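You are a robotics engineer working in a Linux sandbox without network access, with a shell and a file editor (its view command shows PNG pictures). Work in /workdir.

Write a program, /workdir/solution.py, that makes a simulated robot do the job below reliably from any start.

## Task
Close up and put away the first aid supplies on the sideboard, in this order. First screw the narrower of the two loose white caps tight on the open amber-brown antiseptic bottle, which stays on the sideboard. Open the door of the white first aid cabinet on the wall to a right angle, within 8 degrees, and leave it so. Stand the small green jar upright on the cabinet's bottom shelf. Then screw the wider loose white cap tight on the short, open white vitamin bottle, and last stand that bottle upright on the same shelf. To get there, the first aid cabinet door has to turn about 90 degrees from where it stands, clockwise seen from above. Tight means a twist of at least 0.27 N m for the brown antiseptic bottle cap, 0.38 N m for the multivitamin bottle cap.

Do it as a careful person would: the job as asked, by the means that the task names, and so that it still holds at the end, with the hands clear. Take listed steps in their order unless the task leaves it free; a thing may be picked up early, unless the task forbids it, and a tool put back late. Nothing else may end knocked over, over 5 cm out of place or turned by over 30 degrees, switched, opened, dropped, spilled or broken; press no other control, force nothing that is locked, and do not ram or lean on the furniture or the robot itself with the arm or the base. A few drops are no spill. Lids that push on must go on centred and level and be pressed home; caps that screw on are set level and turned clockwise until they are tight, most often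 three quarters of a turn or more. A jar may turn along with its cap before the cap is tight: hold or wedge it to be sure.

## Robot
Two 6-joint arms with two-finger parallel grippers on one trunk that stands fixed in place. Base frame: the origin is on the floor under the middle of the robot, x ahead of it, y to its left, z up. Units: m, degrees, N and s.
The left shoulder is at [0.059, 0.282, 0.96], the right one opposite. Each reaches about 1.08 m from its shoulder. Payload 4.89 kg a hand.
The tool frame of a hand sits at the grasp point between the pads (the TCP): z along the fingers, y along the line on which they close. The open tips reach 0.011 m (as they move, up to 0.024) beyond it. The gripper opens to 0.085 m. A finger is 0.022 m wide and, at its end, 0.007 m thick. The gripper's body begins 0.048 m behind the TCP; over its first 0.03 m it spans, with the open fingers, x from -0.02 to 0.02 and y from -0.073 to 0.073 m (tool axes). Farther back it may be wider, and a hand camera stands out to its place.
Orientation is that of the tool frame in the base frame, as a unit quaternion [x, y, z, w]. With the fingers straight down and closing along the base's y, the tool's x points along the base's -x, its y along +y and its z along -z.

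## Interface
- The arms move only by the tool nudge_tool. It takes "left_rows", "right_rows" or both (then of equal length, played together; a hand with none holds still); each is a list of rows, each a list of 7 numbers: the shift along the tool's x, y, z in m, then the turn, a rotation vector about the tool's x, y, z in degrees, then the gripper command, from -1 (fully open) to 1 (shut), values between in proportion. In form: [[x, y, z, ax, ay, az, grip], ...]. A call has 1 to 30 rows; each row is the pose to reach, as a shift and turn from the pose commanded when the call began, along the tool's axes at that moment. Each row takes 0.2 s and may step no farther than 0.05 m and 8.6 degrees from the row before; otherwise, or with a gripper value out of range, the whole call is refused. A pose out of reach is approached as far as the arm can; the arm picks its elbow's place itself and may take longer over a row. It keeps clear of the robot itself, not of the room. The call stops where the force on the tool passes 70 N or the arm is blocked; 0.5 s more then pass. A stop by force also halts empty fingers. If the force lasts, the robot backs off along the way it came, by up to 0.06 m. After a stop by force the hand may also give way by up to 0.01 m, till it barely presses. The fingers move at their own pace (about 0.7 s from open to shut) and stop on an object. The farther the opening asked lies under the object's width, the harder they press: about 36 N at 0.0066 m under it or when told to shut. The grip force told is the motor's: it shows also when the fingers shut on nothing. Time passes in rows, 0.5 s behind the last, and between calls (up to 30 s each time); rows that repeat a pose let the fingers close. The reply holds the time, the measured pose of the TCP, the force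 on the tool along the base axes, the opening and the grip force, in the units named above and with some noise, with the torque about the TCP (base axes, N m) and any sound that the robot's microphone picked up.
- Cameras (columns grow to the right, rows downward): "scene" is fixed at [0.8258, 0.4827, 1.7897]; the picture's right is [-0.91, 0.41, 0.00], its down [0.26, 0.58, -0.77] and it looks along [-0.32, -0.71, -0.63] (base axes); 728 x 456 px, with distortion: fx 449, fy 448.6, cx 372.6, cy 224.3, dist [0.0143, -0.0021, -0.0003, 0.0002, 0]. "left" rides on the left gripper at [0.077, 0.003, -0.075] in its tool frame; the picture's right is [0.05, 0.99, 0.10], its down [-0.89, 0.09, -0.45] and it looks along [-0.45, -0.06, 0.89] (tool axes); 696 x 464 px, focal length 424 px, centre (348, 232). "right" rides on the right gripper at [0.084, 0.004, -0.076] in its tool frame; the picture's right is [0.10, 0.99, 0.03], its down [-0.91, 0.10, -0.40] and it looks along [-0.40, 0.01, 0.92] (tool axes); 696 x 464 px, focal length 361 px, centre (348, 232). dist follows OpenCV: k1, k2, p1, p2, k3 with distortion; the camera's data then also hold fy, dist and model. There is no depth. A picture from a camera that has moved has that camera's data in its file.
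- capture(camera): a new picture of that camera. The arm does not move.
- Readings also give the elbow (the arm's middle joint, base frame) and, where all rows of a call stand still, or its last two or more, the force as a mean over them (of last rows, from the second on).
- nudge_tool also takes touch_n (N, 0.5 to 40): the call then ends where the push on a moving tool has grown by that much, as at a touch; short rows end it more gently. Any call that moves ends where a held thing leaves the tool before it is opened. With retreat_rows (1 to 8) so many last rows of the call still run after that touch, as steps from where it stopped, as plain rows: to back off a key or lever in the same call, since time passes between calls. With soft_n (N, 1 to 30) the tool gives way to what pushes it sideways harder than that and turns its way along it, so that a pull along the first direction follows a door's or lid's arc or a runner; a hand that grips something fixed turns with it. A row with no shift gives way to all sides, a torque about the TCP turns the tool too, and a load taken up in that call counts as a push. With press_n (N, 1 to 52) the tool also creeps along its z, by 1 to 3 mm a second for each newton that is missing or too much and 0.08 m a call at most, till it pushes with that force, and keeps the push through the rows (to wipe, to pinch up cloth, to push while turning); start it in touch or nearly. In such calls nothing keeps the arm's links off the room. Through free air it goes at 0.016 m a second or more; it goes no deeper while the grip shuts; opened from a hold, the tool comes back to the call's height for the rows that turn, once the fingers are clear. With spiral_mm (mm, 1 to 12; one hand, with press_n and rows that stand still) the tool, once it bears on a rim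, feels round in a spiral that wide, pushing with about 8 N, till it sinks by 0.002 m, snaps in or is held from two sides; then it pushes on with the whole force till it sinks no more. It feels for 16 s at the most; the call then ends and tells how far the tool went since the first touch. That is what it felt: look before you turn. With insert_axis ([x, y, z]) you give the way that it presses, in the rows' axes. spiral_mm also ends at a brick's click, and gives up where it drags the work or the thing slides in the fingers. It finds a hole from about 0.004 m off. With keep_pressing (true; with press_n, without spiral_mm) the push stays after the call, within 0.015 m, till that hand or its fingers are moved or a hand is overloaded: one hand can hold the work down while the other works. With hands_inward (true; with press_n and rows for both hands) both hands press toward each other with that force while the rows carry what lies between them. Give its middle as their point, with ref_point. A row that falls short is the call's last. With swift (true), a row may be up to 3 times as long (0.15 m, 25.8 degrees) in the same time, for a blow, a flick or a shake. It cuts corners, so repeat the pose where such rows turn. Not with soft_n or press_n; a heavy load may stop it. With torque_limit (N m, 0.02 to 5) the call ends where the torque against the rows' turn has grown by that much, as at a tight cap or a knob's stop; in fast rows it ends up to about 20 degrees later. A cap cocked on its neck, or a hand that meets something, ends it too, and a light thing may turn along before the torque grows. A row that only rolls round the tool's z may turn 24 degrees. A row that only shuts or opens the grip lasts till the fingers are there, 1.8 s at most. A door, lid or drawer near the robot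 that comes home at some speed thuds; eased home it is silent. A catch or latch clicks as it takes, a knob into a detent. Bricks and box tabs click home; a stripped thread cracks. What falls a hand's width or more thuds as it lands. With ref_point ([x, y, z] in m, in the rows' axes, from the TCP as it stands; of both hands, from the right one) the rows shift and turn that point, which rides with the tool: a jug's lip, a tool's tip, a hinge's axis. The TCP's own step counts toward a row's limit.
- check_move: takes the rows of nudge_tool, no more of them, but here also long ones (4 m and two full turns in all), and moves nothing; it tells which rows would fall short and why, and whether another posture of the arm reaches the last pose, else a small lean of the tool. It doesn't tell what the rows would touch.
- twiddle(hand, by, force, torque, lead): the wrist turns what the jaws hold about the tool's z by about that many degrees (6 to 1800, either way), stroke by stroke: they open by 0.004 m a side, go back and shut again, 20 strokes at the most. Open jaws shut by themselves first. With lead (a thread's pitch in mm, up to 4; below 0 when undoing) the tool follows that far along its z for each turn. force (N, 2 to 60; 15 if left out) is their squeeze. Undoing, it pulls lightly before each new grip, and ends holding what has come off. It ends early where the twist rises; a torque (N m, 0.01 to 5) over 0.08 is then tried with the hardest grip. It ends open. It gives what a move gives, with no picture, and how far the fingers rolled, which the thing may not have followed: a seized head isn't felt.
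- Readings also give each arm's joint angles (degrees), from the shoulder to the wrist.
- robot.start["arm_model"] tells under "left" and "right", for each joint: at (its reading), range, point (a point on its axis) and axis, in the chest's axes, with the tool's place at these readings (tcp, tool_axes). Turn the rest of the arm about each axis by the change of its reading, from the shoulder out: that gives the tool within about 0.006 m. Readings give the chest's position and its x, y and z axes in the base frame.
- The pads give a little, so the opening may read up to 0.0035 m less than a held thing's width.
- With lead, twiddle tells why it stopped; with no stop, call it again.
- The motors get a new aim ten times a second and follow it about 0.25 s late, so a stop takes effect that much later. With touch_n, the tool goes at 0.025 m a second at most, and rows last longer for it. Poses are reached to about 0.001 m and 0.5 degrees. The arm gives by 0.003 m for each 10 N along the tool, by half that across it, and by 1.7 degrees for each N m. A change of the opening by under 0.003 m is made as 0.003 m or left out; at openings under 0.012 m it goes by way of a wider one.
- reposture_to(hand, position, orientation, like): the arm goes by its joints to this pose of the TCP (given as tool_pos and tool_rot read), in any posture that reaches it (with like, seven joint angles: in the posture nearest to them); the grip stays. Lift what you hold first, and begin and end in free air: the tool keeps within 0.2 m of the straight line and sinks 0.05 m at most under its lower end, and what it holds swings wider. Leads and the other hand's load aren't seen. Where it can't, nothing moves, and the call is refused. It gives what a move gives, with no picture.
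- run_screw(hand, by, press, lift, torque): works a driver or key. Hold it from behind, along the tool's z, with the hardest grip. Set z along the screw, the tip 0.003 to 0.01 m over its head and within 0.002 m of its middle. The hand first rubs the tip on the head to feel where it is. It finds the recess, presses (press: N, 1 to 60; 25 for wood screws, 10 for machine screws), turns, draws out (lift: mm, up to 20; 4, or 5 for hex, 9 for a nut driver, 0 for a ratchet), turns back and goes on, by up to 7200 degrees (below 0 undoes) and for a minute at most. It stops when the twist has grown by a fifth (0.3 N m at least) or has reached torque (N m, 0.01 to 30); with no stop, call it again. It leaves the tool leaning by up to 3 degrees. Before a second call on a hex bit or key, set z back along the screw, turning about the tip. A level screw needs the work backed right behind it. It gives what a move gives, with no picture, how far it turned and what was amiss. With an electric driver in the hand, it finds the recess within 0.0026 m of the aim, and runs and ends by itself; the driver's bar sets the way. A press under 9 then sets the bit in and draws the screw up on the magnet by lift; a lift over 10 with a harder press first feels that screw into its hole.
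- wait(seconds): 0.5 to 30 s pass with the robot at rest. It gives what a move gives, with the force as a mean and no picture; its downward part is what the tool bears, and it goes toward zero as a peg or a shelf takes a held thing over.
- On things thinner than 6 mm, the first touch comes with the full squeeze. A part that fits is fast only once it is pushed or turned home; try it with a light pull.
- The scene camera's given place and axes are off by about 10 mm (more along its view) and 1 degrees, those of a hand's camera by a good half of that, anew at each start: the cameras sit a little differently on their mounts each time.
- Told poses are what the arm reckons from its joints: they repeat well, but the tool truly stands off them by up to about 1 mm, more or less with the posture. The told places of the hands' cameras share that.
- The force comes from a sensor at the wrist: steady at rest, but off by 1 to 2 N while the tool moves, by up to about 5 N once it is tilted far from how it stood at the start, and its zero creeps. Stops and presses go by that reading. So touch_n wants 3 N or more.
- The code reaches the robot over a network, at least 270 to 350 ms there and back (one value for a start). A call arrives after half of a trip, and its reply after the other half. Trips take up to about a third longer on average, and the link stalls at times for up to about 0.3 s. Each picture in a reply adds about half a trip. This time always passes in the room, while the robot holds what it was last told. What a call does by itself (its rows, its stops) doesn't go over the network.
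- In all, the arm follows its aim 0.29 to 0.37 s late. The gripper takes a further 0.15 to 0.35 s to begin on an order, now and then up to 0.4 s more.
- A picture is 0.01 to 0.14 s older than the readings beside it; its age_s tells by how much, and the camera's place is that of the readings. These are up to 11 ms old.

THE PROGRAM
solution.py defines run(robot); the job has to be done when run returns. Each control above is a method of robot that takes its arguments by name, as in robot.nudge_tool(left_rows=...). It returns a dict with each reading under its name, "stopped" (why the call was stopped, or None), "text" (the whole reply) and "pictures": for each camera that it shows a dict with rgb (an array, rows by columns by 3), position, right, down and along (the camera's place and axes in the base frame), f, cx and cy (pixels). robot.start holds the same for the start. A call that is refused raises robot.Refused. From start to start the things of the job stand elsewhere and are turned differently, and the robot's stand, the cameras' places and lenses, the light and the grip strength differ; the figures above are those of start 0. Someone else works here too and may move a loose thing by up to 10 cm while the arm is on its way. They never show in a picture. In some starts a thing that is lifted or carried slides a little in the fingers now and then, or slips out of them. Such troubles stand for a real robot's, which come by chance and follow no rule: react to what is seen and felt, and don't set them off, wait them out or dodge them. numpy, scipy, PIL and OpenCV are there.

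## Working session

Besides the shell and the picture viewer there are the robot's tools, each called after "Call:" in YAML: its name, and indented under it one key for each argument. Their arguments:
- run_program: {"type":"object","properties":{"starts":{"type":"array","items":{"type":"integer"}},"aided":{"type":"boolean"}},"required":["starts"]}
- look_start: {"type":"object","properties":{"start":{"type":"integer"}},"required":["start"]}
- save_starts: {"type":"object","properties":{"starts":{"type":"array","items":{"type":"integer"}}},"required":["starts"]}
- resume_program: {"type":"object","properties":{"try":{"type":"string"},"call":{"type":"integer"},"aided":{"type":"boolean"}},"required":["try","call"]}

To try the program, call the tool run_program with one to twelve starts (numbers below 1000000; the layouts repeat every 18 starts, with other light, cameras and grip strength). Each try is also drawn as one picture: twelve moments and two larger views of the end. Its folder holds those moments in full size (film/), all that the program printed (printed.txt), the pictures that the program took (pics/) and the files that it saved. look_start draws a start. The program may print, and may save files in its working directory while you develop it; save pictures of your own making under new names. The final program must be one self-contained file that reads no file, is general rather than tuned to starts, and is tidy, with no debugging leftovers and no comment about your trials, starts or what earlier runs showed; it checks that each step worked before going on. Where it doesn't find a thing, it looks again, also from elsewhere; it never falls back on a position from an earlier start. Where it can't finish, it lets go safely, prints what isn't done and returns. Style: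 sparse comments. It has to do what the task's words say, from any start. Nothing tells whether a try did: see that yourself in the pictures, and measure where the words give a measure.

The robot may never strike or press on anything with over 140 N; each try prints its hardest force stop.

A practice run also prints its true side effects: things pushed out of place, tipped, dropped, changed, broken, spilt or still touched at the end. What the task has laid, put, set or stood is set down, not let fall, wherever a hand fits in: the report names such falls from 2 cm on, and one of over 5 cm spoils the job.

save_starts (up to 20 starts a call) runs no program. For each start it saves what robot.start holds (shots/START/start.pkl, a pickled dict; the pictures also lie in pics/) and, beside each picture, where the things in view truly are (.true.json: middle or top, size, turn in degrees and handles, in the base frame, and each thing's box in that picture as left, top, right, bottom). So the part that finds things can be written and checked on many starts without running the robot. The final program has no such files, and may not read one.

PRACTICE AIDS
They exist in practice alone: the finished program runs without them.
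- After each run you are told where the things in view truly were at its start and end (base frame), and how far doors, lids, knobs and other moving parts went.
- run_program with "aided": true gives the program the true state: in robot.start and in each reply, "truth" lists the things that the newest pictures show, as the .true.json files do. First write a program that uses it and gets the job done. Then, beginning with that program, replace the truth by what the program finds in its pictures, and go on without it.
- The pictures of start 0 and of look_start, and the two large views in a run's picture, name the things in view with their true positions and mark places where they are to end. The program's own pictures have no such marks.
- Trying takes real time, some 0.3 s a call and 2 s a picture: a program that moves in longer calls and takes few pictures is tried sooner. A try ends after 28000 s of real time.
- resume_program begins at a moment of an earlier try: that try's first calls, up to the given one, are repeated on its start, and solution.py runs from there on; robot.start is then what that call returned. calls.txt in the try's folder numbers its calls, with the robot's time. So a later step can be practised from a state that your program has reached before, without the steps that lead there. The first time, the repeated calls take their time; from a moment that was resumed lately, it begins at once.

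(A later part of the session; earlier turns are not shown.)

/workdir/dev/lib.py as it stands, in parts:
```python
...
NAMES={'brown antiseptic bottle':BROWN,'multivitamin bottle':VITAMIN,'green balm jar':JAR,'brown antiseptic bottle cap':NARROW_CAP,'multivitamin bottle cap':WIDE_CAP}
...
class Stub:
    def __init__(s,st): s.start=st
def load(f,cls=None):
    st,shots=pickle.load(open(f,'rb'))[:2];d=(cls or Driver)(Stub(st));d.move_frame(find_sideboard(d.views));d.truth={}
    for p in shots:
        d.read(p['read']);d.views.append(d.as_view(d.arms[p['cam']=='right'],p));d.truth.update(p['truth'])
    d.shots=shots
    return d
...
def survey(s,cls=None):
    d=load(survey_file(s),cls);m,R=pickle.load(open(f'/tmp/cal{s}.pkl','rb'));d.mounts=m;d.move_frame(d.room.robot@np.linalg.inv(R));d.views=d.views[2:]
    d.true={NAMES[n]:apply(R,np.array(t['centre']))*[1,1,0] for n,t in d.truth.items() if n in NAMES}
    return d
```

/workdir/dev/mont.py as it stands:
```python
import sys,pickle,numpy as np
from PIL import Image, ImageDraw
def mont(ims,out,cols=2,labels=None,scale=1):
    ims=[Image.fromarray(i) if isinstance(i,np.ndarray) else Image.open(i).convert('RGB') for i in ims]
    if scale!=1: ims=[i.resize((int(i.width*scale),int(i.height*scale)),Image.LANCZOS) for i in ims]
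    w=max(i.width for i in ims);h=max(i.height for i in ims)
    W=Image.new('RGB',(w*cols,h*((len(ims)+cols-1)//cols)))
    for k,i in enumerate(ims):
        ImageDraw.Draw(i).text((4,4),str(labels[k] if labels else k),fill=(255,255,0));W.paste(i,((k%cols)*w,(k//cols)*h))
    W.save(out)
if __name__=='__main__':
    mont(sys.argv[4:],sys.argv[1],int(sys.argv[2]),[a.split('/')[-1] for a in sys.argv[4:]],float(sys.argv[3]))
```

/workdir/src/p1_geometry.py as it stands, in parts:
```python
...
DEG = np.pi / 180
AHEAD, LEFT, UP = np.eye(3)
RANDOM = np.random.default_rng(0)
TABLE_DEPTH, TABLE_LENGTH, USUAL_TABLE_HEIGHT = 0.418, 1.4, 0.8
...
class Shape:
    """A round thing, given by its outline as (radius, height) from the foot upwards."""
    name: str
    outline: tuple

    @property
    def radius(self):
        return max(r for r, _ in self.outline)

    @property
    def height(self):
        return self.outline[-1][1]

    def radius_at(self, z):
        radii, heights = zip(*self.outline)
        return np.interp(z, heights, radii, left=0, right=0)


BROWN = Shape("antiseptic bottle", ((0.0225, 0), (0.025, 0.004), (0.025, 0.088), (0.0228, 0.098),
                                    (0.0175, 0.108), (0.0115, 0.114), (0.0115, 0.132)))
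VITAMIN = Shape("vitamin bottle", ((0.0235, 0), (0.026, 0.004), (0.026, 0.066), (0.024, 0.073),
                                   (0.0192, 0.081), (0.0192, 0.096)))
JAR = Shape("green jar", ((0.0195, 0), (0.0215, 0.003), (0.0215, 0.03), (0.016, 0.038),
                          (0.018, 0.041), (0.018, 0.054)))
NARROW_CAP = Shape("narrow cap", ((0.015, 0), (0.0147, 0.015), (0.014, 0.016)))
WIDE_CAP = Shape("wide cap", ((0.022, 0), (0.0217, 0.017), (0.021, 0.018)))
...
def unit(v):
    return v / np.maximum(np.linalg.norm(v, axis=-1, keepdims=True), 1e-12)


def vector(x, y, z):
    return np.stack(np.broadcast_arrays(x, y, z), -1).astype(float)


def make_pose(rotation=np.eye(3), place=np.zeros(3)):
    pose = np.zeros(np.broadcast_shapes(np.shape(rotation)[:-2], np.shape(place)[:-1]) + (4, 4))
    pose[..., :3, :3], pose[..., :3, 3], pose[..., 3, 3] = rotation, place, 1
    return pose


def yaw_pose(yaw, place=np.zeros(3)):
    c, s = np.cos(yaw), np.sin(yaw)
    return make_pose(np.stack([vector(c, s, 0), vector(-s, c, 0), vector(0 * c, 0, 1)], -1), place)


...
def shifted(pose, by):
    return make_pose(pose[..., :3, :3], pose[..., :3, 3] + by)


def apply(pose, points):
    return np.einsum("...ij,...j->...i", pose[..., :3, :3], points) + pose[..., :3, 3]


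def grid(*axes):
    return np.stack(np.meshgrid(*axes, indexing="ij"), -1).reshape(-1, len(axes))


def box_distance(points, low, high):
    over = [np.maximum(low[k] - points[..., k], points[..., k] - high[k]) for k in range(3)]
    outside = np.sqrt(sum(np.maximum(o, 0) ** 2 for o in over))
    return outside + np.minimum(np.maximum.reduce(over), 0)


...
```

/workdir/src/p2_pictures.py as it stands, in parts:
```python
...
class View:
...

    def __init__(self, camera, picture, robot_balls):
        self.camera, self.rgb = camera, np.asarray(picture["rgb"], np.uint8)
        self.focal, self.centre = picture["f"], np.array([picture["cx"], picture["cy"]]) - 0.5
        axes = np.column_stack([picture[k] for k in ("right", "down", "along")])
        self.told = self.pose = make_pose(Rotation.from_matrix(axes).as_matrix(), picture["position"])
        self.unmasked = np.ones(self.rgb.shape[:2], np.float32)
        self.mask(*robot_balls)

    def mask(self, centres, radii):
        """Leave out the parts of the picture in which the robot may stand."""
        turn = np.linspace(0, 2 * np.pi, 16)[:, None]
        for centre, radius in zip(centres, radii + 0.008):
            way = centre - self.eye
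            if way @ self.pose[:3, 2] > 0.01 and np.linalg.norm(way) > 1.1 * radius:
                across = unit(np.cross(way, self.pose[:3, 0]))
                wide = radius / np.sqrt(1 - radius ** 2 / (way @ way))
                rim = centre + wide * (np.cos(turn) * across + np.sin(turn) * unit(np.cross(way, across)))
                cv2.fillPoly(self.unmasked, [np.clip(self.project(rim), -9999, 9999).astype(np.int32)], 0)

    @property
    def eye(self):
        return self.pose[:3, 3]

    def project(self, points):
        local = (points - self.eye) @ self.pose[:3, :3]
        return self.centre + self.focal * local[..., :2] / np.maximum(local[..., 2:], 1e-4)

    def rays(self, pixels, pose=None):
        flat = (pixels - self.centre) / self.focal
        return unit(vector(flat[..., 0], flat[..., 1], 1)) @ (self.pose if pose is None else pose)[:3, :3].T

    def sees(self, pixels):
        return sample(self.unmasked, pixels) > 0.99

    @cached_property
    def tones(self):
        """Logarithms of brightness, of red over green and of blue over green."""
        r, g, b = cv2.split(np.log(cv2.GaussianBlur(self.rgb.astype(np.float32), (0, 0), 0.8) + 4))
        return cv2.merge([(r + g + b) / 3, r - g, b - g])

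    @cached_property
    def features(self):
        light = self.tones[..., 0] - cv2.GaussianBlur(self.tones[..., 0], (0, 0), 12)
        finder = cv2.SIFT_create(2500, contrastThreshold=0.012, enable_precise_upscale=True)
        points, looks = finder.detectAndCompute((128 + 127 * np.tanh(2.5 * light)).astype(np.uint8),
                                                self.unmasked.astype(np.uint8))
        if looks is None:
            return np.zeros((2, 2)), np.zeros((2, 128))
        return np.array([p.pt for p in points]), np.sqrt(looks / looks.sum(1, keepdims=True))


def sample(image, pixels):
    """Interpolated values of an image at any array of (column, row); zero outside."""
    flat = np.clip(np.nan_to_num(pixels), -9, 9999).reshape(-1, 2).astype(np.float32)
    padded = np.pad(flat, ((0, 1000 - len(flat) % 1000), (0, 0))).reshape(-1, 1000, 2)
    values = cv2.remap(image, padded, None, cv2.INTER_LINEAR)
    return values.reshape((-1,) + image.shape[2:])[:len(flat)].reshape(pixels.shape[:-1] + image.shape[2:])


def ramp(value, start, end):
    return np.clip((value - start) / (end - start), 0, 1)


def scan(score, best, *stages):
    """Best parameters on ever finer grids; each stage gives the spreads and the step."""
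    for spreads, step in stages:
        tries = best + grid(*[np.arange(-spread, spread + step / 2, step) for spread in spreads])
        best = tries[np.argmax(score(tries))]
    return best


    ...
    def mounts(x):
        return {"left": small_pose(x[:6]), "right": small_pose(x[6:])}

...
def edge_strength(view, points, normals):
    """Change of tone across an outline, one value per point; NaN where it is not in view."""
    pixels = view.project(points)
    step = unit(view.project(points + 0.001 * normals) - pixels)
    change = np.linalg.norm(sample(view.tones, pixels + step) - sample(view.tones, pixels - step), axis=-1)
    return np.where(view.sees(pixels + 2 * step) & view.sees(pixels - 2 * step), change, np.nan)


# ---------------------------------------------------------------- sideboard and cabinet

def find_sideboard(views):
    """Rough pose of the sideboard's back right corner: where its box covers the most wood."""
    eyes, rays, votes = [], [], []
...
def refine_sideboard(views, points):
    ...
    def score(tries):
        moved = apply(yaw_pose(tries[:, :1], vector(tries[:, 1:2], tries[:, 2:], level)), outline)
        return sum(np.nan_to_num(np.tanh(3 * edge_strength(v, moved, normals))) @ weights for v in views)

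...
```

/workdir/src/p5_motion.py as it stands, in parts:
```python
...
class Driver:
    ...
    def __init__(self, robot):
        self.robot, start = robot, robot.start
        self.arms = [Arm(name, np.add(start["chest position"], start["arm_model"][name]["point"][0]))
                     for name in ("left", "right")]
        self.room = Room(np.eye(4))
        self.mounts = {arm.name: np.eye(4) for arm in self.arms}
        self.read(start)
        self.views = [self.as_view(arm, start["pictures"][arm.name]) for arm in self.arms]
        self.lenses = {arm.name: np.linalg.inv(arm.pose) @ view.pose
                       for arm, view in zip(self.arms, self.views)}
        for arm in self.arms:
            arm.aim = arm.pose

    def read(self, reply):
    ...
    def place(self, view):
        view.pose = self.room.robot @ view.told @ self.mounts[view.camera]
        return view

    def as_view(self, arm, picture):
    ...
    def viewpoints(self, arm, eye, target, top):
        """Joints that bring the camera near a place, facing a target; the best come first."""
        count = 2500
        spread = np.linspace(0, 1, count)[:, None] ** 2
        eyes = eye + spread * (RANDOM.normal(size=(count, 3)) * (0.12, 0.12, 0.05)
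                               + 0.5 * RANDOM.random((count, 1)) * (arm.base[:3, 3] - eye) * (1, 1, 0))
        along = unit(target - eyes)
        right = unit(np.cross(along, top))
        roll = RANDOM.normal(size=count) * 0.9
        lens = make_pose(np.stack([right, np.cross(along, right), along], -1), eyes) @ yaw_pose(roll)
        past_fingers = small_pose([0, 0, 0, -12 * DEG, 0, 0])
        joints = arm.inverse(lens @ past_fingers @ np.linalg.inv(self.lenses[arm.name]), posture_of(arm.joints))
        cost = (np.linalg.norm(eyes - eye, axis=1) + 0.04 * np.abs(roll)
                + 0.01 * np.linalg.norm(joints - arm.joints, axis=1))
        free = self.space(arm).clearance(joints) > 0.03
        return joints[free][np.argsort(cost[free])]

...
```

View /workdir/view/a.png

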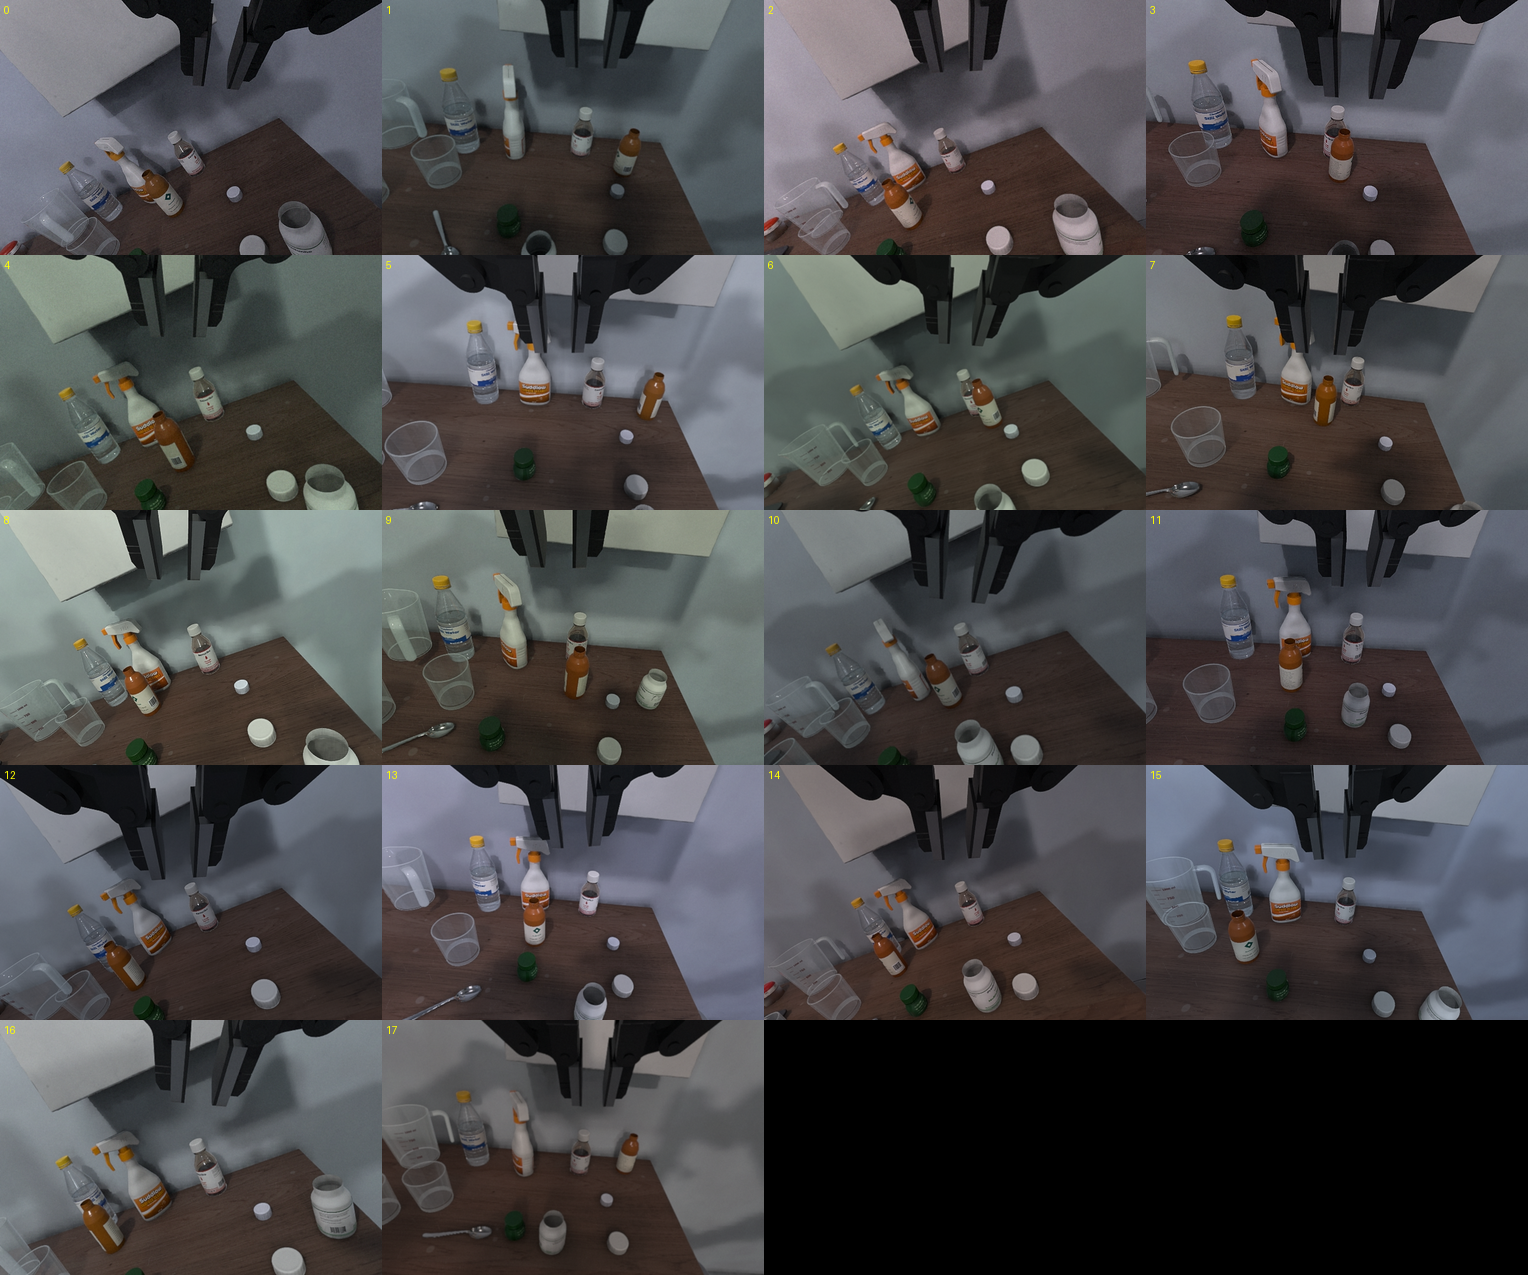

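```bash
cd /workdir/dev && python3 - <<'E'
from lib import *
np.set_printoptions(precision=2)
R={}
for s in range(18):
    d=survey(s);row=[]
    for v in d.views:
        px=v.project(grid(np.arange(-.4,-.02,.01),np.arange(.02,.6,.01),[0]));px=px[v.sees(px)]
        if len(px)<200: continue
        w=np.median(sample(v.tones,px),0);row.append(w)
        for n,sh,z in(('amber',BROWN,.1),('label',BROWN,.03),('vit',VITAMIN,.04),('jar',JAR,.04),('ncap',NARROW_CAP,.012),('wcap',WIDE_CAP,.014)):
            if sh in d.true:
                p=v.project(d.true[sh]+z*UP+RANDOM.normal(size=(60,3))*.005)
                if v.sees(p).all(): R.setdefault(n,[]).append(np.median(sample(v.tones,p),0)-w)
        p=v.project(grid([0],np.arange(-.1,.1,.01),np.arange(.03,.2,.01)));p=p[v.sees(p)]
        if len(p)>50: R.setdefault('wall',[]).append(np.median(sample(v.tones,p),0)-w)
    if s<5: print(s,*row)
for n,x in R.items(): print(n,len(x),*np.percentile(x,[1,10,50,90,99],axis=0).T)
E
```

```text
0 [ 3.94  0.15 -0.04] [ 3.85  0.17 -0.04] [ 3.88  0.16 -0.03] [ 3.77  0.17 -0.04] [ 3.95  0.2  -0.05] [ 3.88  0.2  -0.05] [ 3.82  0.21 -0.05] [ 3.86  0.21 -0.05] [ 3.89  0.2  -0.05]
1 [ 4.    0.14 -0.1 ] [ 4.03  0.13 -0.09] [ 3.86  0.15 -0.09] [ 3.73  0.13 -0.07] [ 4.    0.14 -0.08] [ 3.91  0.18 -0.12] [ 3.97  0.19 -0.13] [ 4.1   0.18 -0.13] [ 4.03  0.18 -0.12] [ 4.12  0.16 -0.12]
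2 [ 4.16  0.15 -0.1 ] [ 4.22  0.15 -0.1 ] [ 4.07  0.15 -0.1 ] [ 4.    0.15 -0.09] [ 4.08  0.16 -0.09] [ 3.97  0.33 -0.14] [ 4.06  0.33 -0.14] [ 3.98  0.33 -0.15] [ 4.01  0.33 -0.14] [ 3.91  0.31 -0.14]
3 [ 4.18  0.28 -0.05] [ 4.09  0.27 -0.03] [ 3.98  0.28 -0.04] [ 4.    0.27 -0.03] [ 3.92  0.34 -0.16] [ 3.9   0.34 -0.17] [ 3.96  0.34 -0.17] [ 3.9   0.35 -0.17] [ 4.05  0.33 -0.16]
4 [ 3.78  0.21 -0.24] [ 3.9   0.2  -0.23] [ 3.89  0.21 -0.23] [ 3.85  0.2  -0.22] [ 3.88  0.21 -0.23] [ 3.93  0.12 -0.19] [ 3.89  0.13 -0.23] [ 3.94  0.12 -0.22] [ 3.91  0.12 -0.21] [ 3.96  0.12 -0.21]
jar 132 [-1.17 -0.75 -0.5  -0.35 -0.24] [-1.25 -1.1  -0.93 -0.75 -0.57] [-0.73 -0.61 -0.46 -0.27 -0.14]
wcap 95 [-0.17  0.78  1.04  1.14  1.17] [-0.27 -0.24 -0.22 -0.2  -0.19] [0.04 0.07 0.1  0.14 0.16]
amber 147 [-0.29 -0.08  0.12  0.29  0.41] [0.18 0.21 0.28 0.34 0.37] [-1.   -0.69 -0.46 -0.33 -0.26]
label 145 [-0.64 -0.3   0.69  0.94  1.02] [-0.25 -0.22 -0.19  0.34  0.42] [-1.88 -0.99  0.01  0.06  0.1 ]
wall 128 [0.2  0.38 0.64 0.8  0.93] [-0.31 -0.3  -0.27 -0.24 -0.22] [0.09 0.12 0.16 0.2  0.24]
ncap 123 [0.79 0.96 1.09 1.18 1.29] [-0.27 -0.26 -0.23 -0.21 -0.2 ] [0.09 0.13 0.17 0.21 0.23]
vit 61 [-1.02  0.28  0.8   0.98  1.18] [-0.27 -0.25 -0.22 -0.2  -0.18] [0.03 0.05 0.09 0.14 0.17]
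```

```bash
cd /workdir/dev && python3 - <<'E'
from lib import *
ims=[]
for s,ks in ((4,(0,1,6,9)),(3,(0,7,9)),(1,(1,7))):
    d=survey(s)
    for k in ks:
        v=d.views[k];px=v.project(grid(np.arange(-.4,-.02,.01),np.arange(.02,.6,.01),[0]));px=px[v.sees(px)]
        t=cv2.GaussianBlur(v.tones,(0,0),1)-np.median(sample(v.tones,px),0)
        pale=(-t[...,1]*.22+t[...,2]*.1)/.0584
        im=np.clip(pale*200+40,0,255)[...,None]*np.ones(3)
        im[...,2]*=.5+.5*v.unmasked
        ims.append(im.astype(np.uint8))
mont(ims,'../view/a.png',3,None,.7)
E
```

```text
(no output)
```

View /workdir/view/a.png

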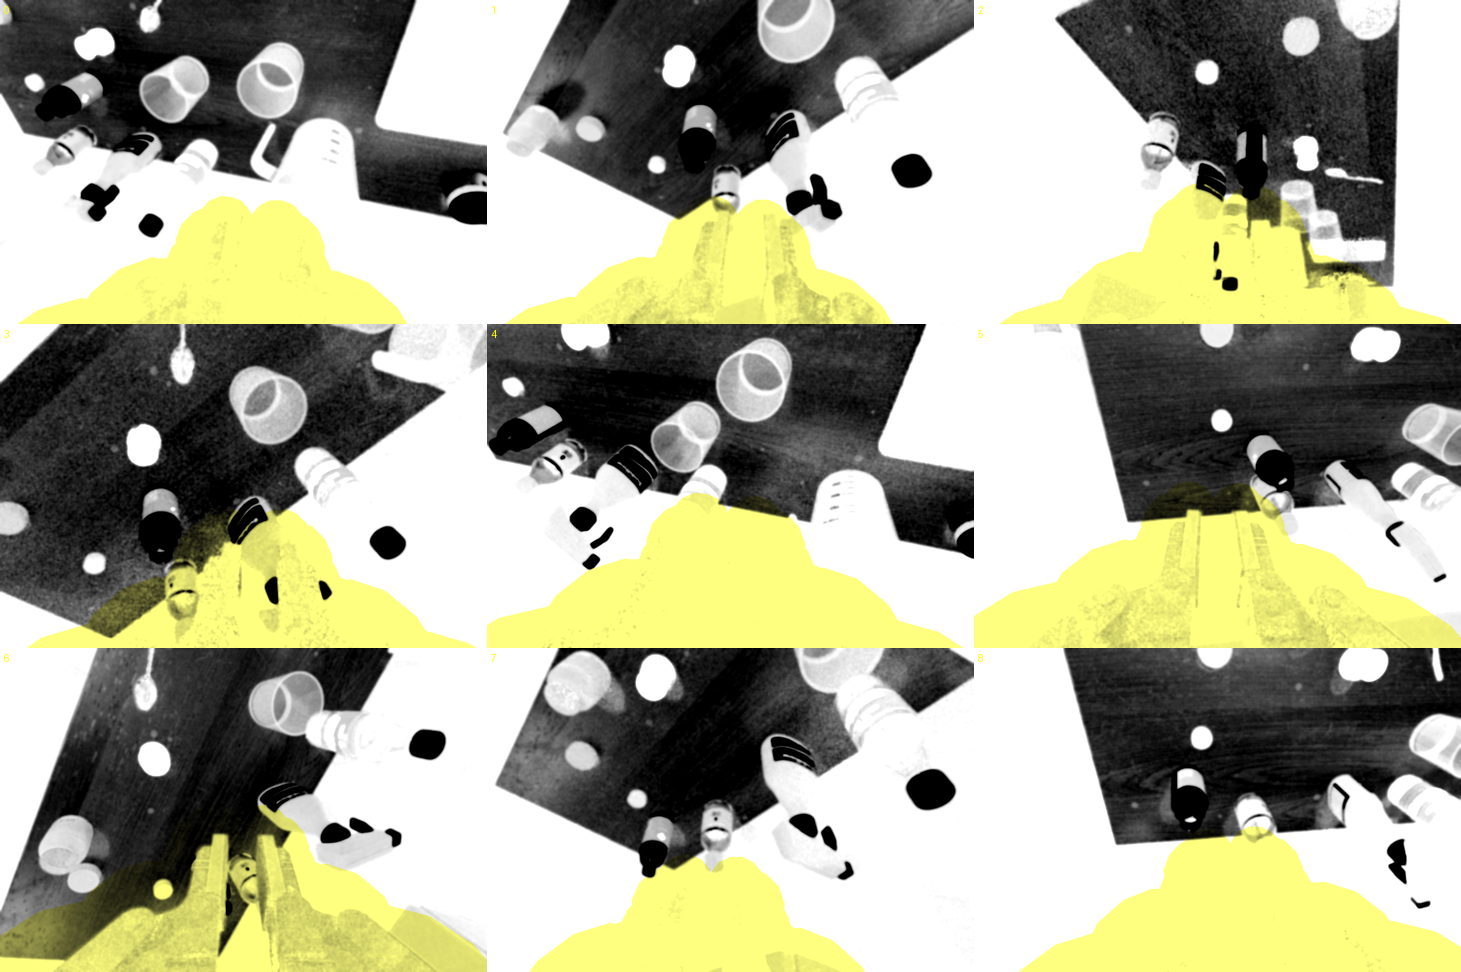

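```bash
cd /workdir && python3 - <<'E'
s=open('src/p2_pictures.py').read()
a=s.index("    def __init__(self, camera");b=s.index("    @property\n    def eye")
s=s[:a]+'''    def __init__(self, camera, picture, robot_balls):
        self.camera, self.rgb, self.robot_balls = camera, np.asarray(picture["rgb"], np.uint8), robot_balls
        self.focal, self.centre = picture["f"], np.array([picture["cx"], picture["cy"]]) - 0.5
        axes = np.column_stack([picture[k] for k in ("right", "down", "along")])
        self.told = make_pose(Rotation.from_matrix(axes).as_matrix(), picture["position"])
        self.pose = self.wood = self.unmasked = None

    def place(self, robot, mount, wood):
        """Set the camera's pose and its tones of the wood, and mask what the robot may hide."""
        self.pose, self.wood = robot @ self.told @ mount, wood
        self.unmasked = np.ones(self.rgb.shape[:2], np.float32)
        turn = np.linspace(0, 2 * np.pi, 16)[:, None]
        for centre, radius in zip(apply(robot, self.robot_balls[0]), self.robot_balls[1] + 0.001):
            way = centre - self.eye
            if way @ self.pose[:3, 2] > 0.01 and np.linalg.norm(way) > 1.1 * radius:
                across = unit(np.cross(way, self.pose[:3, 0]))
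                wide = radius / np.sqrt(1 - radius ** 2 / (way @ way))
                rim = centre + wide * (np.cos(turn) * across + np.sin(turn) * unit(np.cross(way, across)))
                cv2.fillPoly(self.unmasked, [np.clip(self.project(rim), -9999, 9999).astype(np.int32)], 0)
        return self

'''+s[b:]
s=s.replace('''    @cached_property
    def features(self):''','''    @cached_property
    def colours(self):
        """How well each pixel fits each colour, judged against the wood to cancel the light."""
        light, red, blue = cv2.split(cv2.GaussianBlur(self.tones, (0, 0), 0.8) - self.wood)
        pale, warm = 1.7 * blue - 3.8 * red, red - blue
        green = ramp(-red - blue, 0.45, 0.8) * ramp(-red, 0.3, 0.45)
        return {"wood": ramp(pale, 0.36, 0.2) * ramp(warm, 0.3, 0.2), "green": green,
                "white": ramp(pale, 0.45, 0.75) * ramp(light, -0.3, 0.4) * (1 - green),
                "amber": ramp(warm, 0.25, 0.42) * ramp(red, 0, 0.1)}

    @cached_property
    def features(self):''')
s=s.replace('''

# ---------------------------------------------------------------- sideboard and cabinet
''','''

def edge_score(view, points, normals):
    return np.nan_to_num(np.tanh(4 * edge_strength(view, points, normals)) - 0.25)


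def edge_offsets(view, points, normals):
    """For each point: how far out the nearby edge lies, its strength, and the size of a pixel."""
    pixel = np.linalg.norm(points - view.eye, axis=1) / view.focal
    step = np.maximum(0.5 * pixel, 0.0002)
    across = points[:, None] + (np.arange(-7, 8) * step[:, None])[..., None] * normals[:, None]
    profile = edge_strength(view, across, normals[:, None])
    peak = np.nan_to_num(profile).argmax(1)
    before, top, after = np.take_along_axis(profile, np.clip(peak, 1, 13)[:, None] + (-1, 0, 1), 1).T
    offset = (peak - 7 + 0.5 * (after - before) / (np.abs(2 * top - before - after) + 1e-6)) * step
    strength = (top - profile.min(1)) * (np.abs(peak - 7) < 7)
    return np.nan_to_num(offset), strength, pixel


def fit_edges(outlines, motions):
    """Amounts of small motions that lay outlines on the edges seen, and the share that agrees.

    An outline is (view, points, normals); `motions` gives each point's velocity for each motion.
    """
    offset, strength, pixel = map(np.concatenate, zip(*(edge_offsets(*outline) for outline in outlines)))
    slopes = np.vstack([np.sum(motions(points) * normals[:, None], -1) for _, points, normals in outlines])
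    slopes = np.column_stack([slopes, np.ones(len(slopes))])
    noise = np.hypot(0.6 * pixel, 0.0003)
    clear = ramp(np.nan_to_num(strength), 0.03, 0.12)
    amounts = np.zeros(slopes.shape[1])
    for scale in (3, 2, 1, 1, 1):
        weight = clear / (noise ** 2 + ((offset - slopes @ amounts) / scale) ** 2)
        normal = slopes.T * weight @ slopes + np.eye(len(amounts)) / 0.001 ** 2
        amounts = np.linalg.solve(normal, slopes.T * weight @ offset)
    agrees = clear * (np.abs(offset - slopes @ amounts) < 2 * noise)
    return amounts[:-1], agrees.sum() / (np.isfinite(strength).sum() + 10)


# ---------------------------------------------------------------- sideboard and cabinet
''')
s=s.replace("np.nan_to_num(np.tanh(3 * edge_strength(v, moved, normals))) @ weights","edge_score(v, moved, normals) @ weights")
open('src/p2_pictures.py','w').write(s)

s=open('src/p5_motion.py').read()
s=s.replace('''        view.pose = self.room.robot @ view.told @ self.mounts[view.camera]
        return view
''','''        return view.place(self.room.robot, self.mounts[view.camera], self.woods.get(view.camera))
''')
s=s.replace("        self.mounts = {arm.name: np.eye(4) for arm in self.arms}\n","        self.mounts, self.woods = {arm.name: np.eye(4) for arm in self.arms}, {}\n")
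s=s.replace("-12 * DEG","-7 * DEG")
open('src/p5_motion.py','w').write(s)

s=open('src/p1_geometry.py').read()
s=s.replace('''    name: str
    outline: tuple
''','''    name: str
    outline: tuple
    colour: str = "white"
    coloured_from: float = 0.0
''')
s=s.replace("(0.0115, 0.132)))",'(0.0115, 0.132)), "amber", 0.075)').replace("(0.018, 0.054)))",'(0.018, 0.054)), "green")')
open('src/p1_geometry.py','w').write(s)
E
cat > src/p3_things.py <<'E'


# ---------------------------------------------------------------- things on the sideboard

def wood_tones(views):
    """The tones of the sideboard's top in each camera."""
    spots, tones = grid(np.arange(-0.4, 0, 0.01), np.arange(0.02, 0.6, 0.01), [0]), {}
    for view in views:
        pixels = view.project(spots)
        tones.setdefault(view.camera, []).extend(sample(view.tones, pixels[view.sees(pixels)]))
    return {camera: np.median(seen, 0) for camera, seen in tones.items()}


def outline_of(shape, pose, view):
    """The view, with points and outward normals of the outline that a round thing has in it."""
    eye = apply(np.linalg.inv(pose), view.eye)
    radii, heights = np.array(shape.outline).T
    outward, upward = np.r_[0, np.diff(heights), 0], np.r_[-1, -np.diff(radii), 1]
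    points, tangents = [], []
    for k, (radius, height) in enumerate(shape.outline):
        ring = circle(radius, height, 48)
        around = unit(ring * (1, 1, 0))
        below, above = (np.sum((outward[j] * around + upward[j] * UP) * (eye - ring), 1) > 0 for j in (k, k + 1))
        points.append(ring[below != above])
        tangents.append(np.cross(UP, around[below != above]) * np.where(above, 1, -1)[below != above, None])
        if k and abs(share := (radius - upward[k] / outward[k] * (eye[2] - height)) / np.hypot(*eye[:2])) < 1:
            for side in (-1, 1):
                turn = yaw_pose(np.arctan2(eye[1], eye[0]) + side * np.arccos(share))
                low, high = apply(turn, vector(radii[k - 1:k + 1], 0, heights[k - 1:k + 1]))
                points.append(np.linspace(low, high, int(np.linalg.norm(high - low) / 0.002) + 2)[1:-1])
                tangents.append(np.broadcast_to(side * (high - low), points[-1].shape))
    points, tangents = np.vstack(points), np.vstack(tangents)
    sight = unit(eye - points)
    way = points[:, None] + np.arange(0.003, 0.07, 0.003)[:, None] * sight[:, None]
    shown = (np.hypot(way[..., 0], way[..., 1]) > shape.radius_at(way[..., 2]) - 0.0003).all(1)
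    return view, apply(pose, points[shown]), unit(np.cross(tangents, sight))[shown] @ pose[:3, :3].T


def colour_score(views, shape, feet):
    """For each place: how well the thing's colour fills its body there, and ends around it."""
    levels = np.linspace(shape.coloured_from + 0.004, 0.8 * shape.height, 3)
    body = np.vstack([circle(0.7 * shape.radius_at(z), z, 6) for z in levels])
    air = np.vstack([circle(shape.radius_at(z) + 0.012, z, 8) for z in (0, shape.height)]
                    + [circle(0.005, shape.height + 0.03, 4)])
    shares = []
    for points in (body, air):
        total, count = 0, 0.2 * len(points)
        for view in views:
            pixels = view.project(feet[:, None] + points)
            seen = view.sees(pixels)
            total = total + (sample(view.colours[shape.colour], pixels) * seen).sum(1)
            count = count + seen.sum(1)
        shares.append(total / count)
    return shares[0], 1 - shares[1]


def fit_thing(views, shape, pose, spreads):
    """Pose of a thing near a guess, shifted along the guess's axes, and how well its outline fits."""
    outlines = [outline_of(shape, pose, view) for view in views]

    def score(tries):
        return sum(edge_score(view, points + (tries @ pose[:3, :3].T)[:, None], normals).sum(1)
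                   for view, points, normals in outlines)

    pose = pose @ make_pose(place=scan(score, np.zeros(3), (spreads, 0.0008)))
    axes = pose[:3, :3].T[np.flatnonzero(spreads)]
    for _ in range(2):
        amounts, agreement = fit_edges([outline_of(shape, pose, view) for view in views], lambda _: axes)
        pose = shifted(pose, amounts @ axes)
    return pose, agreement


def find_thing(views, shape, near=None, within=0.13):
    """Foot of a thing that stands upright on the sideboard or near a place; None if not seen."""
    if near is None:
        feet = grid(np.arange(-TABLE_DEPTH, 0, 0.006), np.arange(0, 0.85, 0.006), [0])
    else:
        feet = near + grid(*[np.linspace(-within, within, 45)] * 2, [0])
    filled, ended = colour_score(views, shape, feet)
    score, found = filled ** 2 * ended * (filled > 0.45), []
    while len(found) < 6 and score.max() > 0.05:
        foot = feet[score.argmax()]
        score[np.linalg.norm(feet - foot, axis=1) < 0.016] = 0
        pose, agreement = fit_thing(views, shape, make_pose(place=foot), (0.008, 0.008, 0))
        filled, ended = colour_score(views, shape, pose[None, :3, 3])
        found.append((agreement * filled[0] * ramp(ended[0], 0.1, 0.4), tuple(pose[:3, 3])))
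    DEBUG.append(sorted(found)[::-1])
    quality, foot = max(found, default=(0, None))
    return np.array(foot) if quality > 0.3 else None


DEBUG = []
E
python3 - <<'E'
s=open('/workdir/src/p1_geometry.py').read()
s=s.replace('''def box_distance(''','''def circle(radius, height, count):
    turn = np.arange(count) * 2 * np.pi / count
    return vector(radius * np.cos(turn), radius * np.sin(turn), height)


def box_distance(''')
open('/workdir/src/p1_geometry.py','w').write(s)
s=open('/workdir/dev/lib.py').read()
s=s.replace("d.views=d.views[2:]\n","d.views=d.views[2:]\n    d.woods=wood_tones(d.views);[d.place(v) for v in d.views]\n")
open('/workdir/dev/lib.py','w').write(s)
E
cd dev; cat > t11.py <<'E'
from lib import *
for s in range(18):
    d=survey(s);t=time.time();o=[];F={}
    for sh in NAMES.values():
        f=find_thing(d.views,sh);c=DEBUG[-1];F[sh.name]=f
        sec=max([q for q,p in c[1:] if np.linalg.norm(np.subtract(p,c[0][1]))>.02],default=0)
        e=((np.array(c[0][1])-d.true[sh])*1e3)[:2].round(1) if sh in d.true else '-'
        o.append(f'{c[0][0]:.2f}/{sec:.2f} {str(e):12}')
    print(f'{s:2}',*o,round(time.time()-t,1),flush=True);pickle.dump(F,open(f'/tmp/feet{s}.pkl','wb'))
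E
python3 t11.py
```

```text
 0 0.56/0.00 [-0.4  0.7]  0.51/0.33 [-0.1  0.1]  0.70/0.00 [-0.5  0.4]  0.90/0.40 [-0.7 -0.1]  0.78/0.41 [-0.9  0.7]  4.5
 1 0.65/0.00 [-1.1  0.7]  0.42/0.26 [-0.7  1.3]  0.70/0.00 [-0.5 -0.1]  0.83/0.40 [-0.7  0.9]  0.90/0.36 [-0.8  0.4]  4.4
 2 0.60/0.00 [-1.5 -0.3]  0.53/0.27 [-0.2  1.2]  0.68/0.00 [-0.3  0.1]  0.89/0.39 [-0.5  0.3]  0.89/0.42 [-0.1  0.4]  4.2
 3 0.60/0.00 [ 0.3 -0.7]  0.45/0.25 [ 0.2 -0.9]  0.73/0.00 [ 0.8 -0.3]  0.87/0.39 [ 1.  -0.6]  0.84/0.40 [-0.3 -0.7]  4.4
 4 0.59/0.00 [-0.2  1.2]  0.42/0.27 [0.1 1.1]    0.72/0.00 [0.2 0.3]    0.94/0.37 [-0.8  0.7]  0.89/0.36 [-0.9  1.4]  4.3
 5 0.71/0.19 [ 0.2 -0.7]  0.60/0.28 [-0.3 -0.4]  0.75/0.00 [-1. -1.]    0.87/0.38 [-0.6 -0.7]  0.87/0.40 [-0.6 -0.3]  4.2
 6 0.66/0.00 [-0.6 -0.3]  0.38/0.27 [-0.1 -0.1]  0.75/0.00 [-0.1 -0.4]  0.89/0.36 [ 0.7 -0.2]  0.86/0.38 [-0.7  0. ]  4.2
 7 0.69/0.00 [ 0.8 -0.3]  0.27/0.23 [309.  474.6] 0.73/0.00 [ 0.4 -0. ]  0.91/0.45 [0.5 0.5]    0.89/0.36 [0.1 0.2]    4.3
 8 0.57/0.00 [-0.5 -1. ]  0.47/0.26 [ 0.6 -0.9]  0.74/0.00 [-0.  -0.8]  0.89/0.35 [ 0.  -0.6]  0.92/0.31 [-0.3 -0.9]  4.3
 9 0.69/0.00 [0.3 0.3]    0.59/0.24 [-0.9 -0.3]  0.65/0.00 [0.1 0.3]    0.88/0.43 [-0.7 -0.4]  0.88/0.45 [-0.6  0.6]  4.2
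10 0.61/0.16 [-1.2  0.4]  0.59/0.24 [-1.1 -0.8]  0.70/0.00 [-1.1 -0.9]  0.88/0.39 [-0.7 -0.3]  0.69/0.35 [-1.1  0.3]  4.1
11 0.56/0.00 [-0.9 -0.3]  0.62/0.30 [-0.7 -0.6]  0.69/0.00 [-1.4 -0.5]  0.85/0.60 [-0.2 -0.9]  0.86/0.37 [-1.  -0.7]  4.2
12 0.66/0.14 [-0.3  0.3]  0.25/0.23 [ 70.3 332.8] 0.70/0.00 [-0.5  0.1]  0.83/0.39 [-0.3 -0.3]  0.85/0.35 [-1.1  0.6]  4.1
13 0.58/0.00 [-1.5 -1.4]  0.59/0.24 [-0.6  0. ]  0.73/0.00 [-0.9 -1.1]  0.92/0.40 [ 0.4 -0.1]  0.88/0.39 [-0.1 -0.2]  4.1
14 0.64/0.00 [-0.5  0.2]  0.56/0.23 [-0.1 -0.8]  0.76/0.00 [-0.5 -0.3]  0.87/0.32 [ 0.  -0.6]  0.69/0.34 [ 0.1 -0.2]  4.1
15 0.65/0.00 [-0.7  0.5]  0.55/0.15 [-0.  -0.3]  0.74/0.00 [-1.2 -0.1]  0.90/0.40 [ 0.2 -0.2]  0.84/0.28 [-1.1 -0.5]  4.2
16 0.60/0.19 [1.  0.7]    0.43/0.26 [1.4 0.2]    0.65/0.00 [ 0.9 -0.5]  0.87/0.38 [0.7 0.4]    0.84/0.40 [0.7 0.4]    4.3
17 0.57/0.00 [-1.9  0.5]  0.47/0.27 [-0.2 -0.6]  0.53/0.00 [-0.  -1.3]  0.86/0.37 [0.  0.2]    0.86/0.36 [0.4 0.2]    4.3
```

```bash
cd /workdir/dev && cat >> lib.py <<'E'
def crop(v,pts,size=380,pad=14,gain=1.5,dots=True):
    px=v.project(pts);c=(px.min(0)+px.max(0))/2;h=np.ptp(px,axis=0).max()/2+pad;k=size/2/h
    M=np.array([[k,0,size/2-k*c[0]],[0,k,size/2-k*c[1]]]);im=cv2.warpAffine(np.clip(v.rgb*gain,0,255).astype(np.uint8),M,(size,size),flags=cv2.INTER_CUBIC)
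    if dots:
        for p in px: cv2.circle(im,tuple(np.rint((M[:,:2]@p+M[:,2])*4).astype(int).tolist()),3,(255,0,255),-1,cv2.LINE_AA,2)
    return im
def feet(s): F=pickle.load(open(f'/tmp/feet{s}.pkl','rb'));return {sh:F[sh.name] for sh in NAMES.values()}
E
python3 - <<'E'
from lib import *
ims=[]
for s,sh,ks in((11,VITAMIN,(1,2,6,7)),(16,VITAMIN,(8,)),(14,VITAMIN,(8,)),(15,BROWN,(2,6)),(5,BROWN,(1,6)),(5,JAR,(2,6))):
    d=survey(s);F=feet(s)
    for k in ks: ims.append(crop(d.views[k],outline_of(sh,make_pose(place=F[sh]),d.views[k])[1]))
mont(ims,'../view/a.png',4)
E
```

```text
(no output)
```

View /workdir/view/a.png

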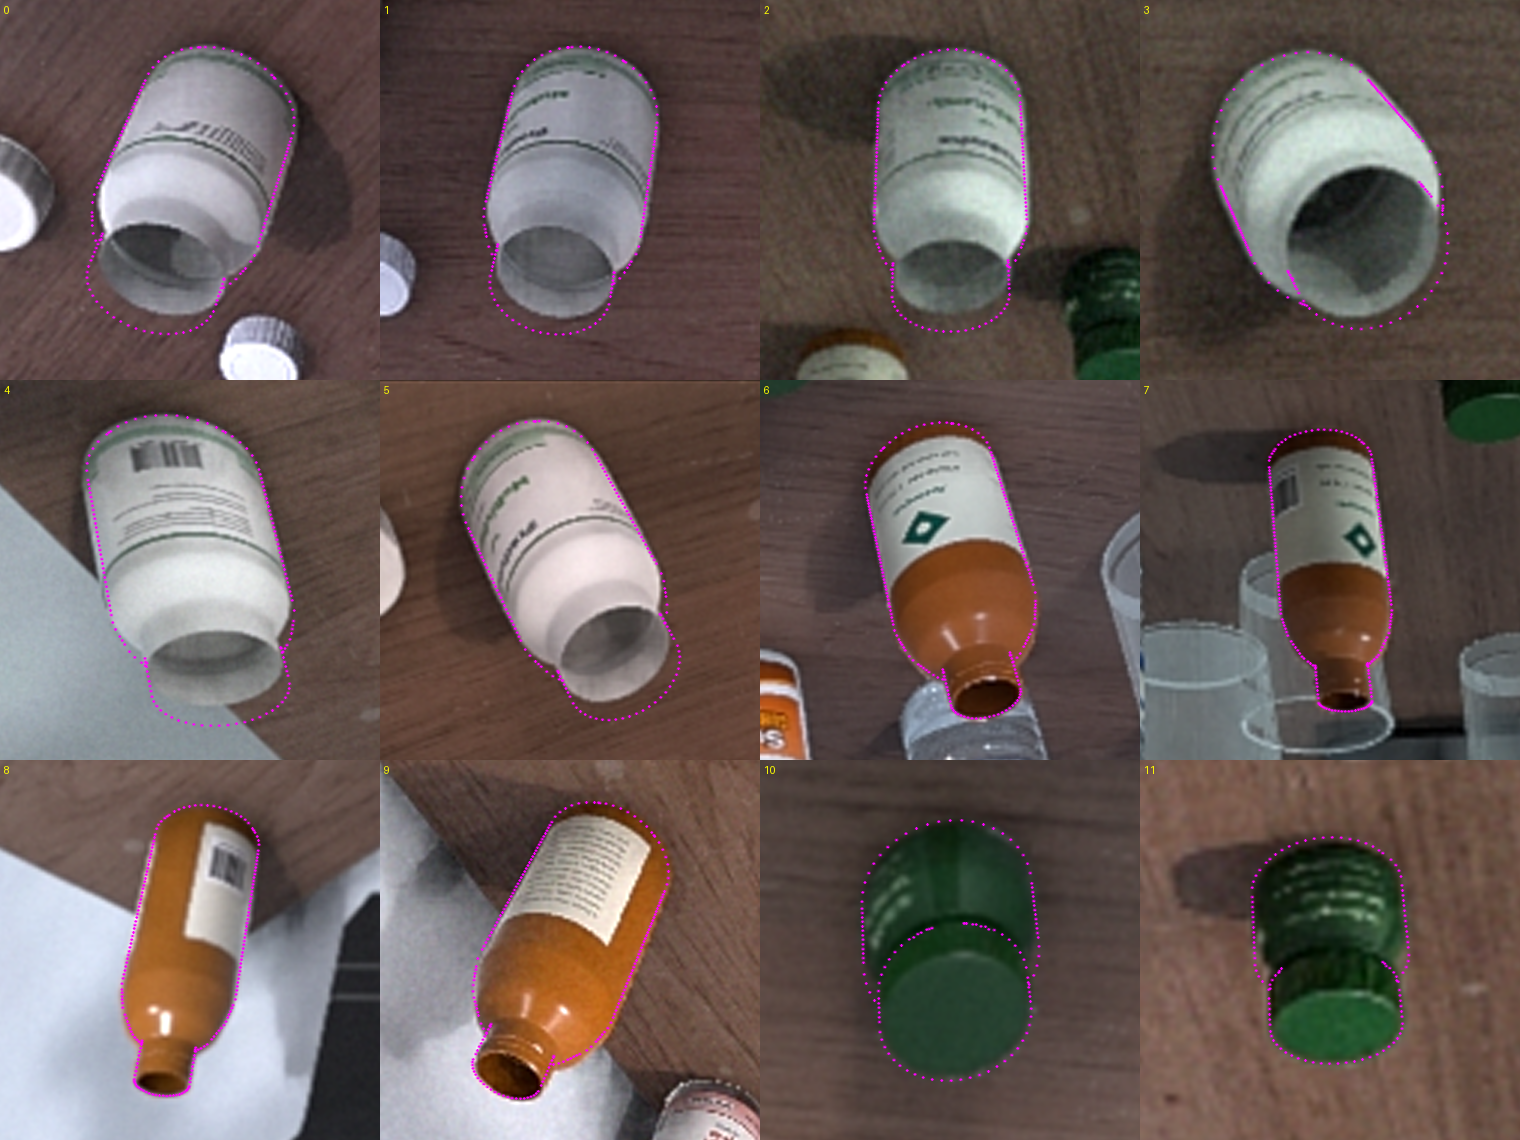

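```bash
cd /workdir/dev && cat > t12.py <<'E'
from lib import *
D={s:survey(s) for s in (2,5,9,10,11,13,14,15)}
init={VITAMIN:((0.0235, 0), (0.026, 0.004), (0.026, 0.062), (0.024, 0.069),(0.0192, 0.077), (0.0192, 0.088))}
for sh0 in NAMES.values():
    o=np.array(init.get(sh0,sh0.outline));F={s:make_pose(place=feet(s)[sh0]) for s in D};mk=lambda o:replace(sh0,outline=tuple(map(tuple,o)))
    V={s:[v for v in D[s].views if v.sees(v.project(F[s][:3,3]+sh0.height/2*UP))][:5] for s in D}
    def sc(o):
        if (np.diff(o[:,1])<=0).any(): return -1
        sh=mk(o);return np.mean([np.nanmean(np.tanh(2*edge_strength(*outline_of(sh,F[s],v)))) for s in D for v in V[s]])
    for step in (.001,.0005,.0003):
        r={s:fit_thing(D[s].views,mk(o),F[s],(.003,.003,0)) for s in D};F={s:r[s][0] for s in D};b=sc(o)
        for k in range(len(o)):
            for j in (0,1):
                if (k,j)==(0,1): continue
                for sg in (1,-1):
                    while True:
                        p=o.copy();p[k,j]+=sg*step*(1+j);c=sc(p)
                        if c>b+1e-4: o,b=p,c
                        else: break
    print(sh0.name,round(b,3),np.mean([x[1] for x in r.values()]).round(2),o.round(4).tolist(),flush=True)
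E
time python3 t12.py; python3 - <<'E'
from lib import *
sh=pickle.load(open('../runs/007_start3/shots.pkl','rb'));print([(k,p['cam'],p['tag']) for k,p in enumerate(sh)])
sh=pickle.load(open('../runs/005_start3/shots.pkl','rb'));print([(k,p['cam'],p['tag']) for k,p in enumerate(sh)])
E
```

```text
antiseptic bottle 0.679 0.71 [[0.022, 0.0], [0.0255, 0.005], [0.0253, 0.069], [0.0229, 0.1], [0.0175, 0.108], [0.011, 0.1174], [0.01, 0.132]]
vitamin bottle 0.687 0.91 [[0.0233, 0.0], [0.0267, 0.0048], [0.027, 0.0596], [0.0235, 0.069], [0.0212, 0.0764], [0.0192, 0.088]]
green jar 0.712 0.85 [[0.0188, 0.0], [0.021, 0.0034], [0.0203, 0.0204], [0.018, 0.033], [0.018, 0.042], [0.017, 0.0534]]
narrow cap 0.831 0.94 [[0.0152, 0.0], [0.0157, 0.014], [0.016, 0.016]]
wide cap 0.783 0.88 [[0.022, 0.0], [0.0217, 0.016], [0.021, 0.018]]
[(0, 'left', ''), (1, 'left', ''), (2, 'left', ''), (3, 'right', ''), (4, 'right', ''), (5, 'right', ''), (6, 'right', ''), (7, 'right', ''), (8, 'left', ''), (9, 'left', ''), (10, 'left', ''), (11, 'left', ''), (12, 'left', ''), (13, 'left', ''), (14, 'left', ''), (15, 'left', ''), (16, 'left', ''), (17, 'left', '')]
[(0, 'right', ''), (1, 'right', ''), (2, 'right', ''), (3, 'right', ''), (4, 'right', ''), (5, 'right', ''), (6, 'right', ''), (7, 'right', ''), (8, 'scene', ''), (9, 'right', ''), (10, 'right', ''), (11, 'right', ''), (12, 'right', '')]
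real	0m32.325s
user	0m32.029s
sys	0m0.488s
```

```bash
cd /workdir/dev && cat e4.py && python3 - <<'E'
from lib import *
sh=pickle.load(open('../runs/007_start3/shots.pkl','rb'))
mont([sh[k]['rgb'] for k in (7,9,10,11,12,17)],'../view/a.png',3,(7,9,10,11,12,17),.75)
E
```

```text
def run(robot):
    b=Bot(robot);O,C=b.cab();W=lambda *v:O+C@np.array(v,float);V=lambda *v:C@np.array(v,float)
    M={h:mount(robot,h) for h in SG};Z=np.array([0,0,1.])
    def tr():
        for n in('multivitamin bottle','multivitamin bottle cap'):
            t=b.truth[n];print('   ',n,t['centre'],t['yaw'],t['tilt'],[ (k,v) for k,v in t.items() if k not in('name','centre','yaw','tilt','size')])
    try:
        D=frame([0,0,-1],[-1,0,0])
        b.move('right',[.5,-.2,1.2],D)
        b.move('left',[.45,.35,1.2],D)
        v=np.array(b.truth['multivitamin bottle']['centre']);z0=v[2]-.048;v[2]=z0+.045
        RH=frame([1,-.3,-.1],Z)
        b.repost('left',ik('left',v-RH[:,2]*.12+Z*.15,RH,-1));b.st('left')
        b.move('left',v-RH[:,2]*.1,RH);b.setgrip('left',-1,1);b.shot('left')
        o=b.move('left',v-RH[:,2]*.005,RH,step=.02);b.st('left');b.shot('left');b.setgrip('left',1,1);b.st('left');b.shot('left')
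        b.move('left',b.pose('left')[0]+Z*.003);b.move('left',b.pose('left')[0]+[0,.04,0],step=.01);o=b.move('left',b.pose('left')[0]-Z*.006,touch_n=3,step=.001);b.st('left');print(extra(o))
        c=np.array([.672,0,z0+.025]);h='right';R=Rz(30)@D
        b.move(h,c+Z*.17,R);b.shot(h);tr();c[:2]=b.truth['multivitamin bottle cap']['centre'][:2]
        R=Rz(-50)@D
        b.move(h,c+Z*.17,R,grip=-.5);o=b.move(h,c+Z*.04,R);print(extra(o));b.setgrip(h,-.5,1);b.shot(h);o=b.move(h,c,R,touch_n=5);print(extra(o));b.st(h)
        b.setgrip(h,.1,1);b.st(h);b.shot(h)
        b.move(h,c+Z*.12,R);b.st(h);b.shot(h);tr()
        v=np.array(b.truth['multivitamin bottle']['centre']);v[2]=z0+.096+.025+.008
        R=Rz(150)@D
        o=b.path(h,[(v+Z*.1,Rz(-50)@D),(v+Z*.1,Rz(50)@D),(v+Z*.1,R),(v,R)]);print(extra(o));b.setgrip(h,.1,1);b.st(h);b.shot(h);b.shot('left');tr()
        o=b.move(h,v-Z*.03,R,touch_n=4,step=.002);print(extra(o));b.st(h);b.shot('left');tr()
        o=b.upd(robot.nudge_tool(right_rows=[[0,0,0,0,0,0,.1]]*5,press_n=8));print(extra(o));b.st(h)
        for i in range(8):
            o=b.upd(robot.twiddle(hand=h,by=60,force=20,torque=.6,lead=3));print(extra(o));b.st(h);b.st('left');b.shot('left');tr()
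    finally: b.save()
```

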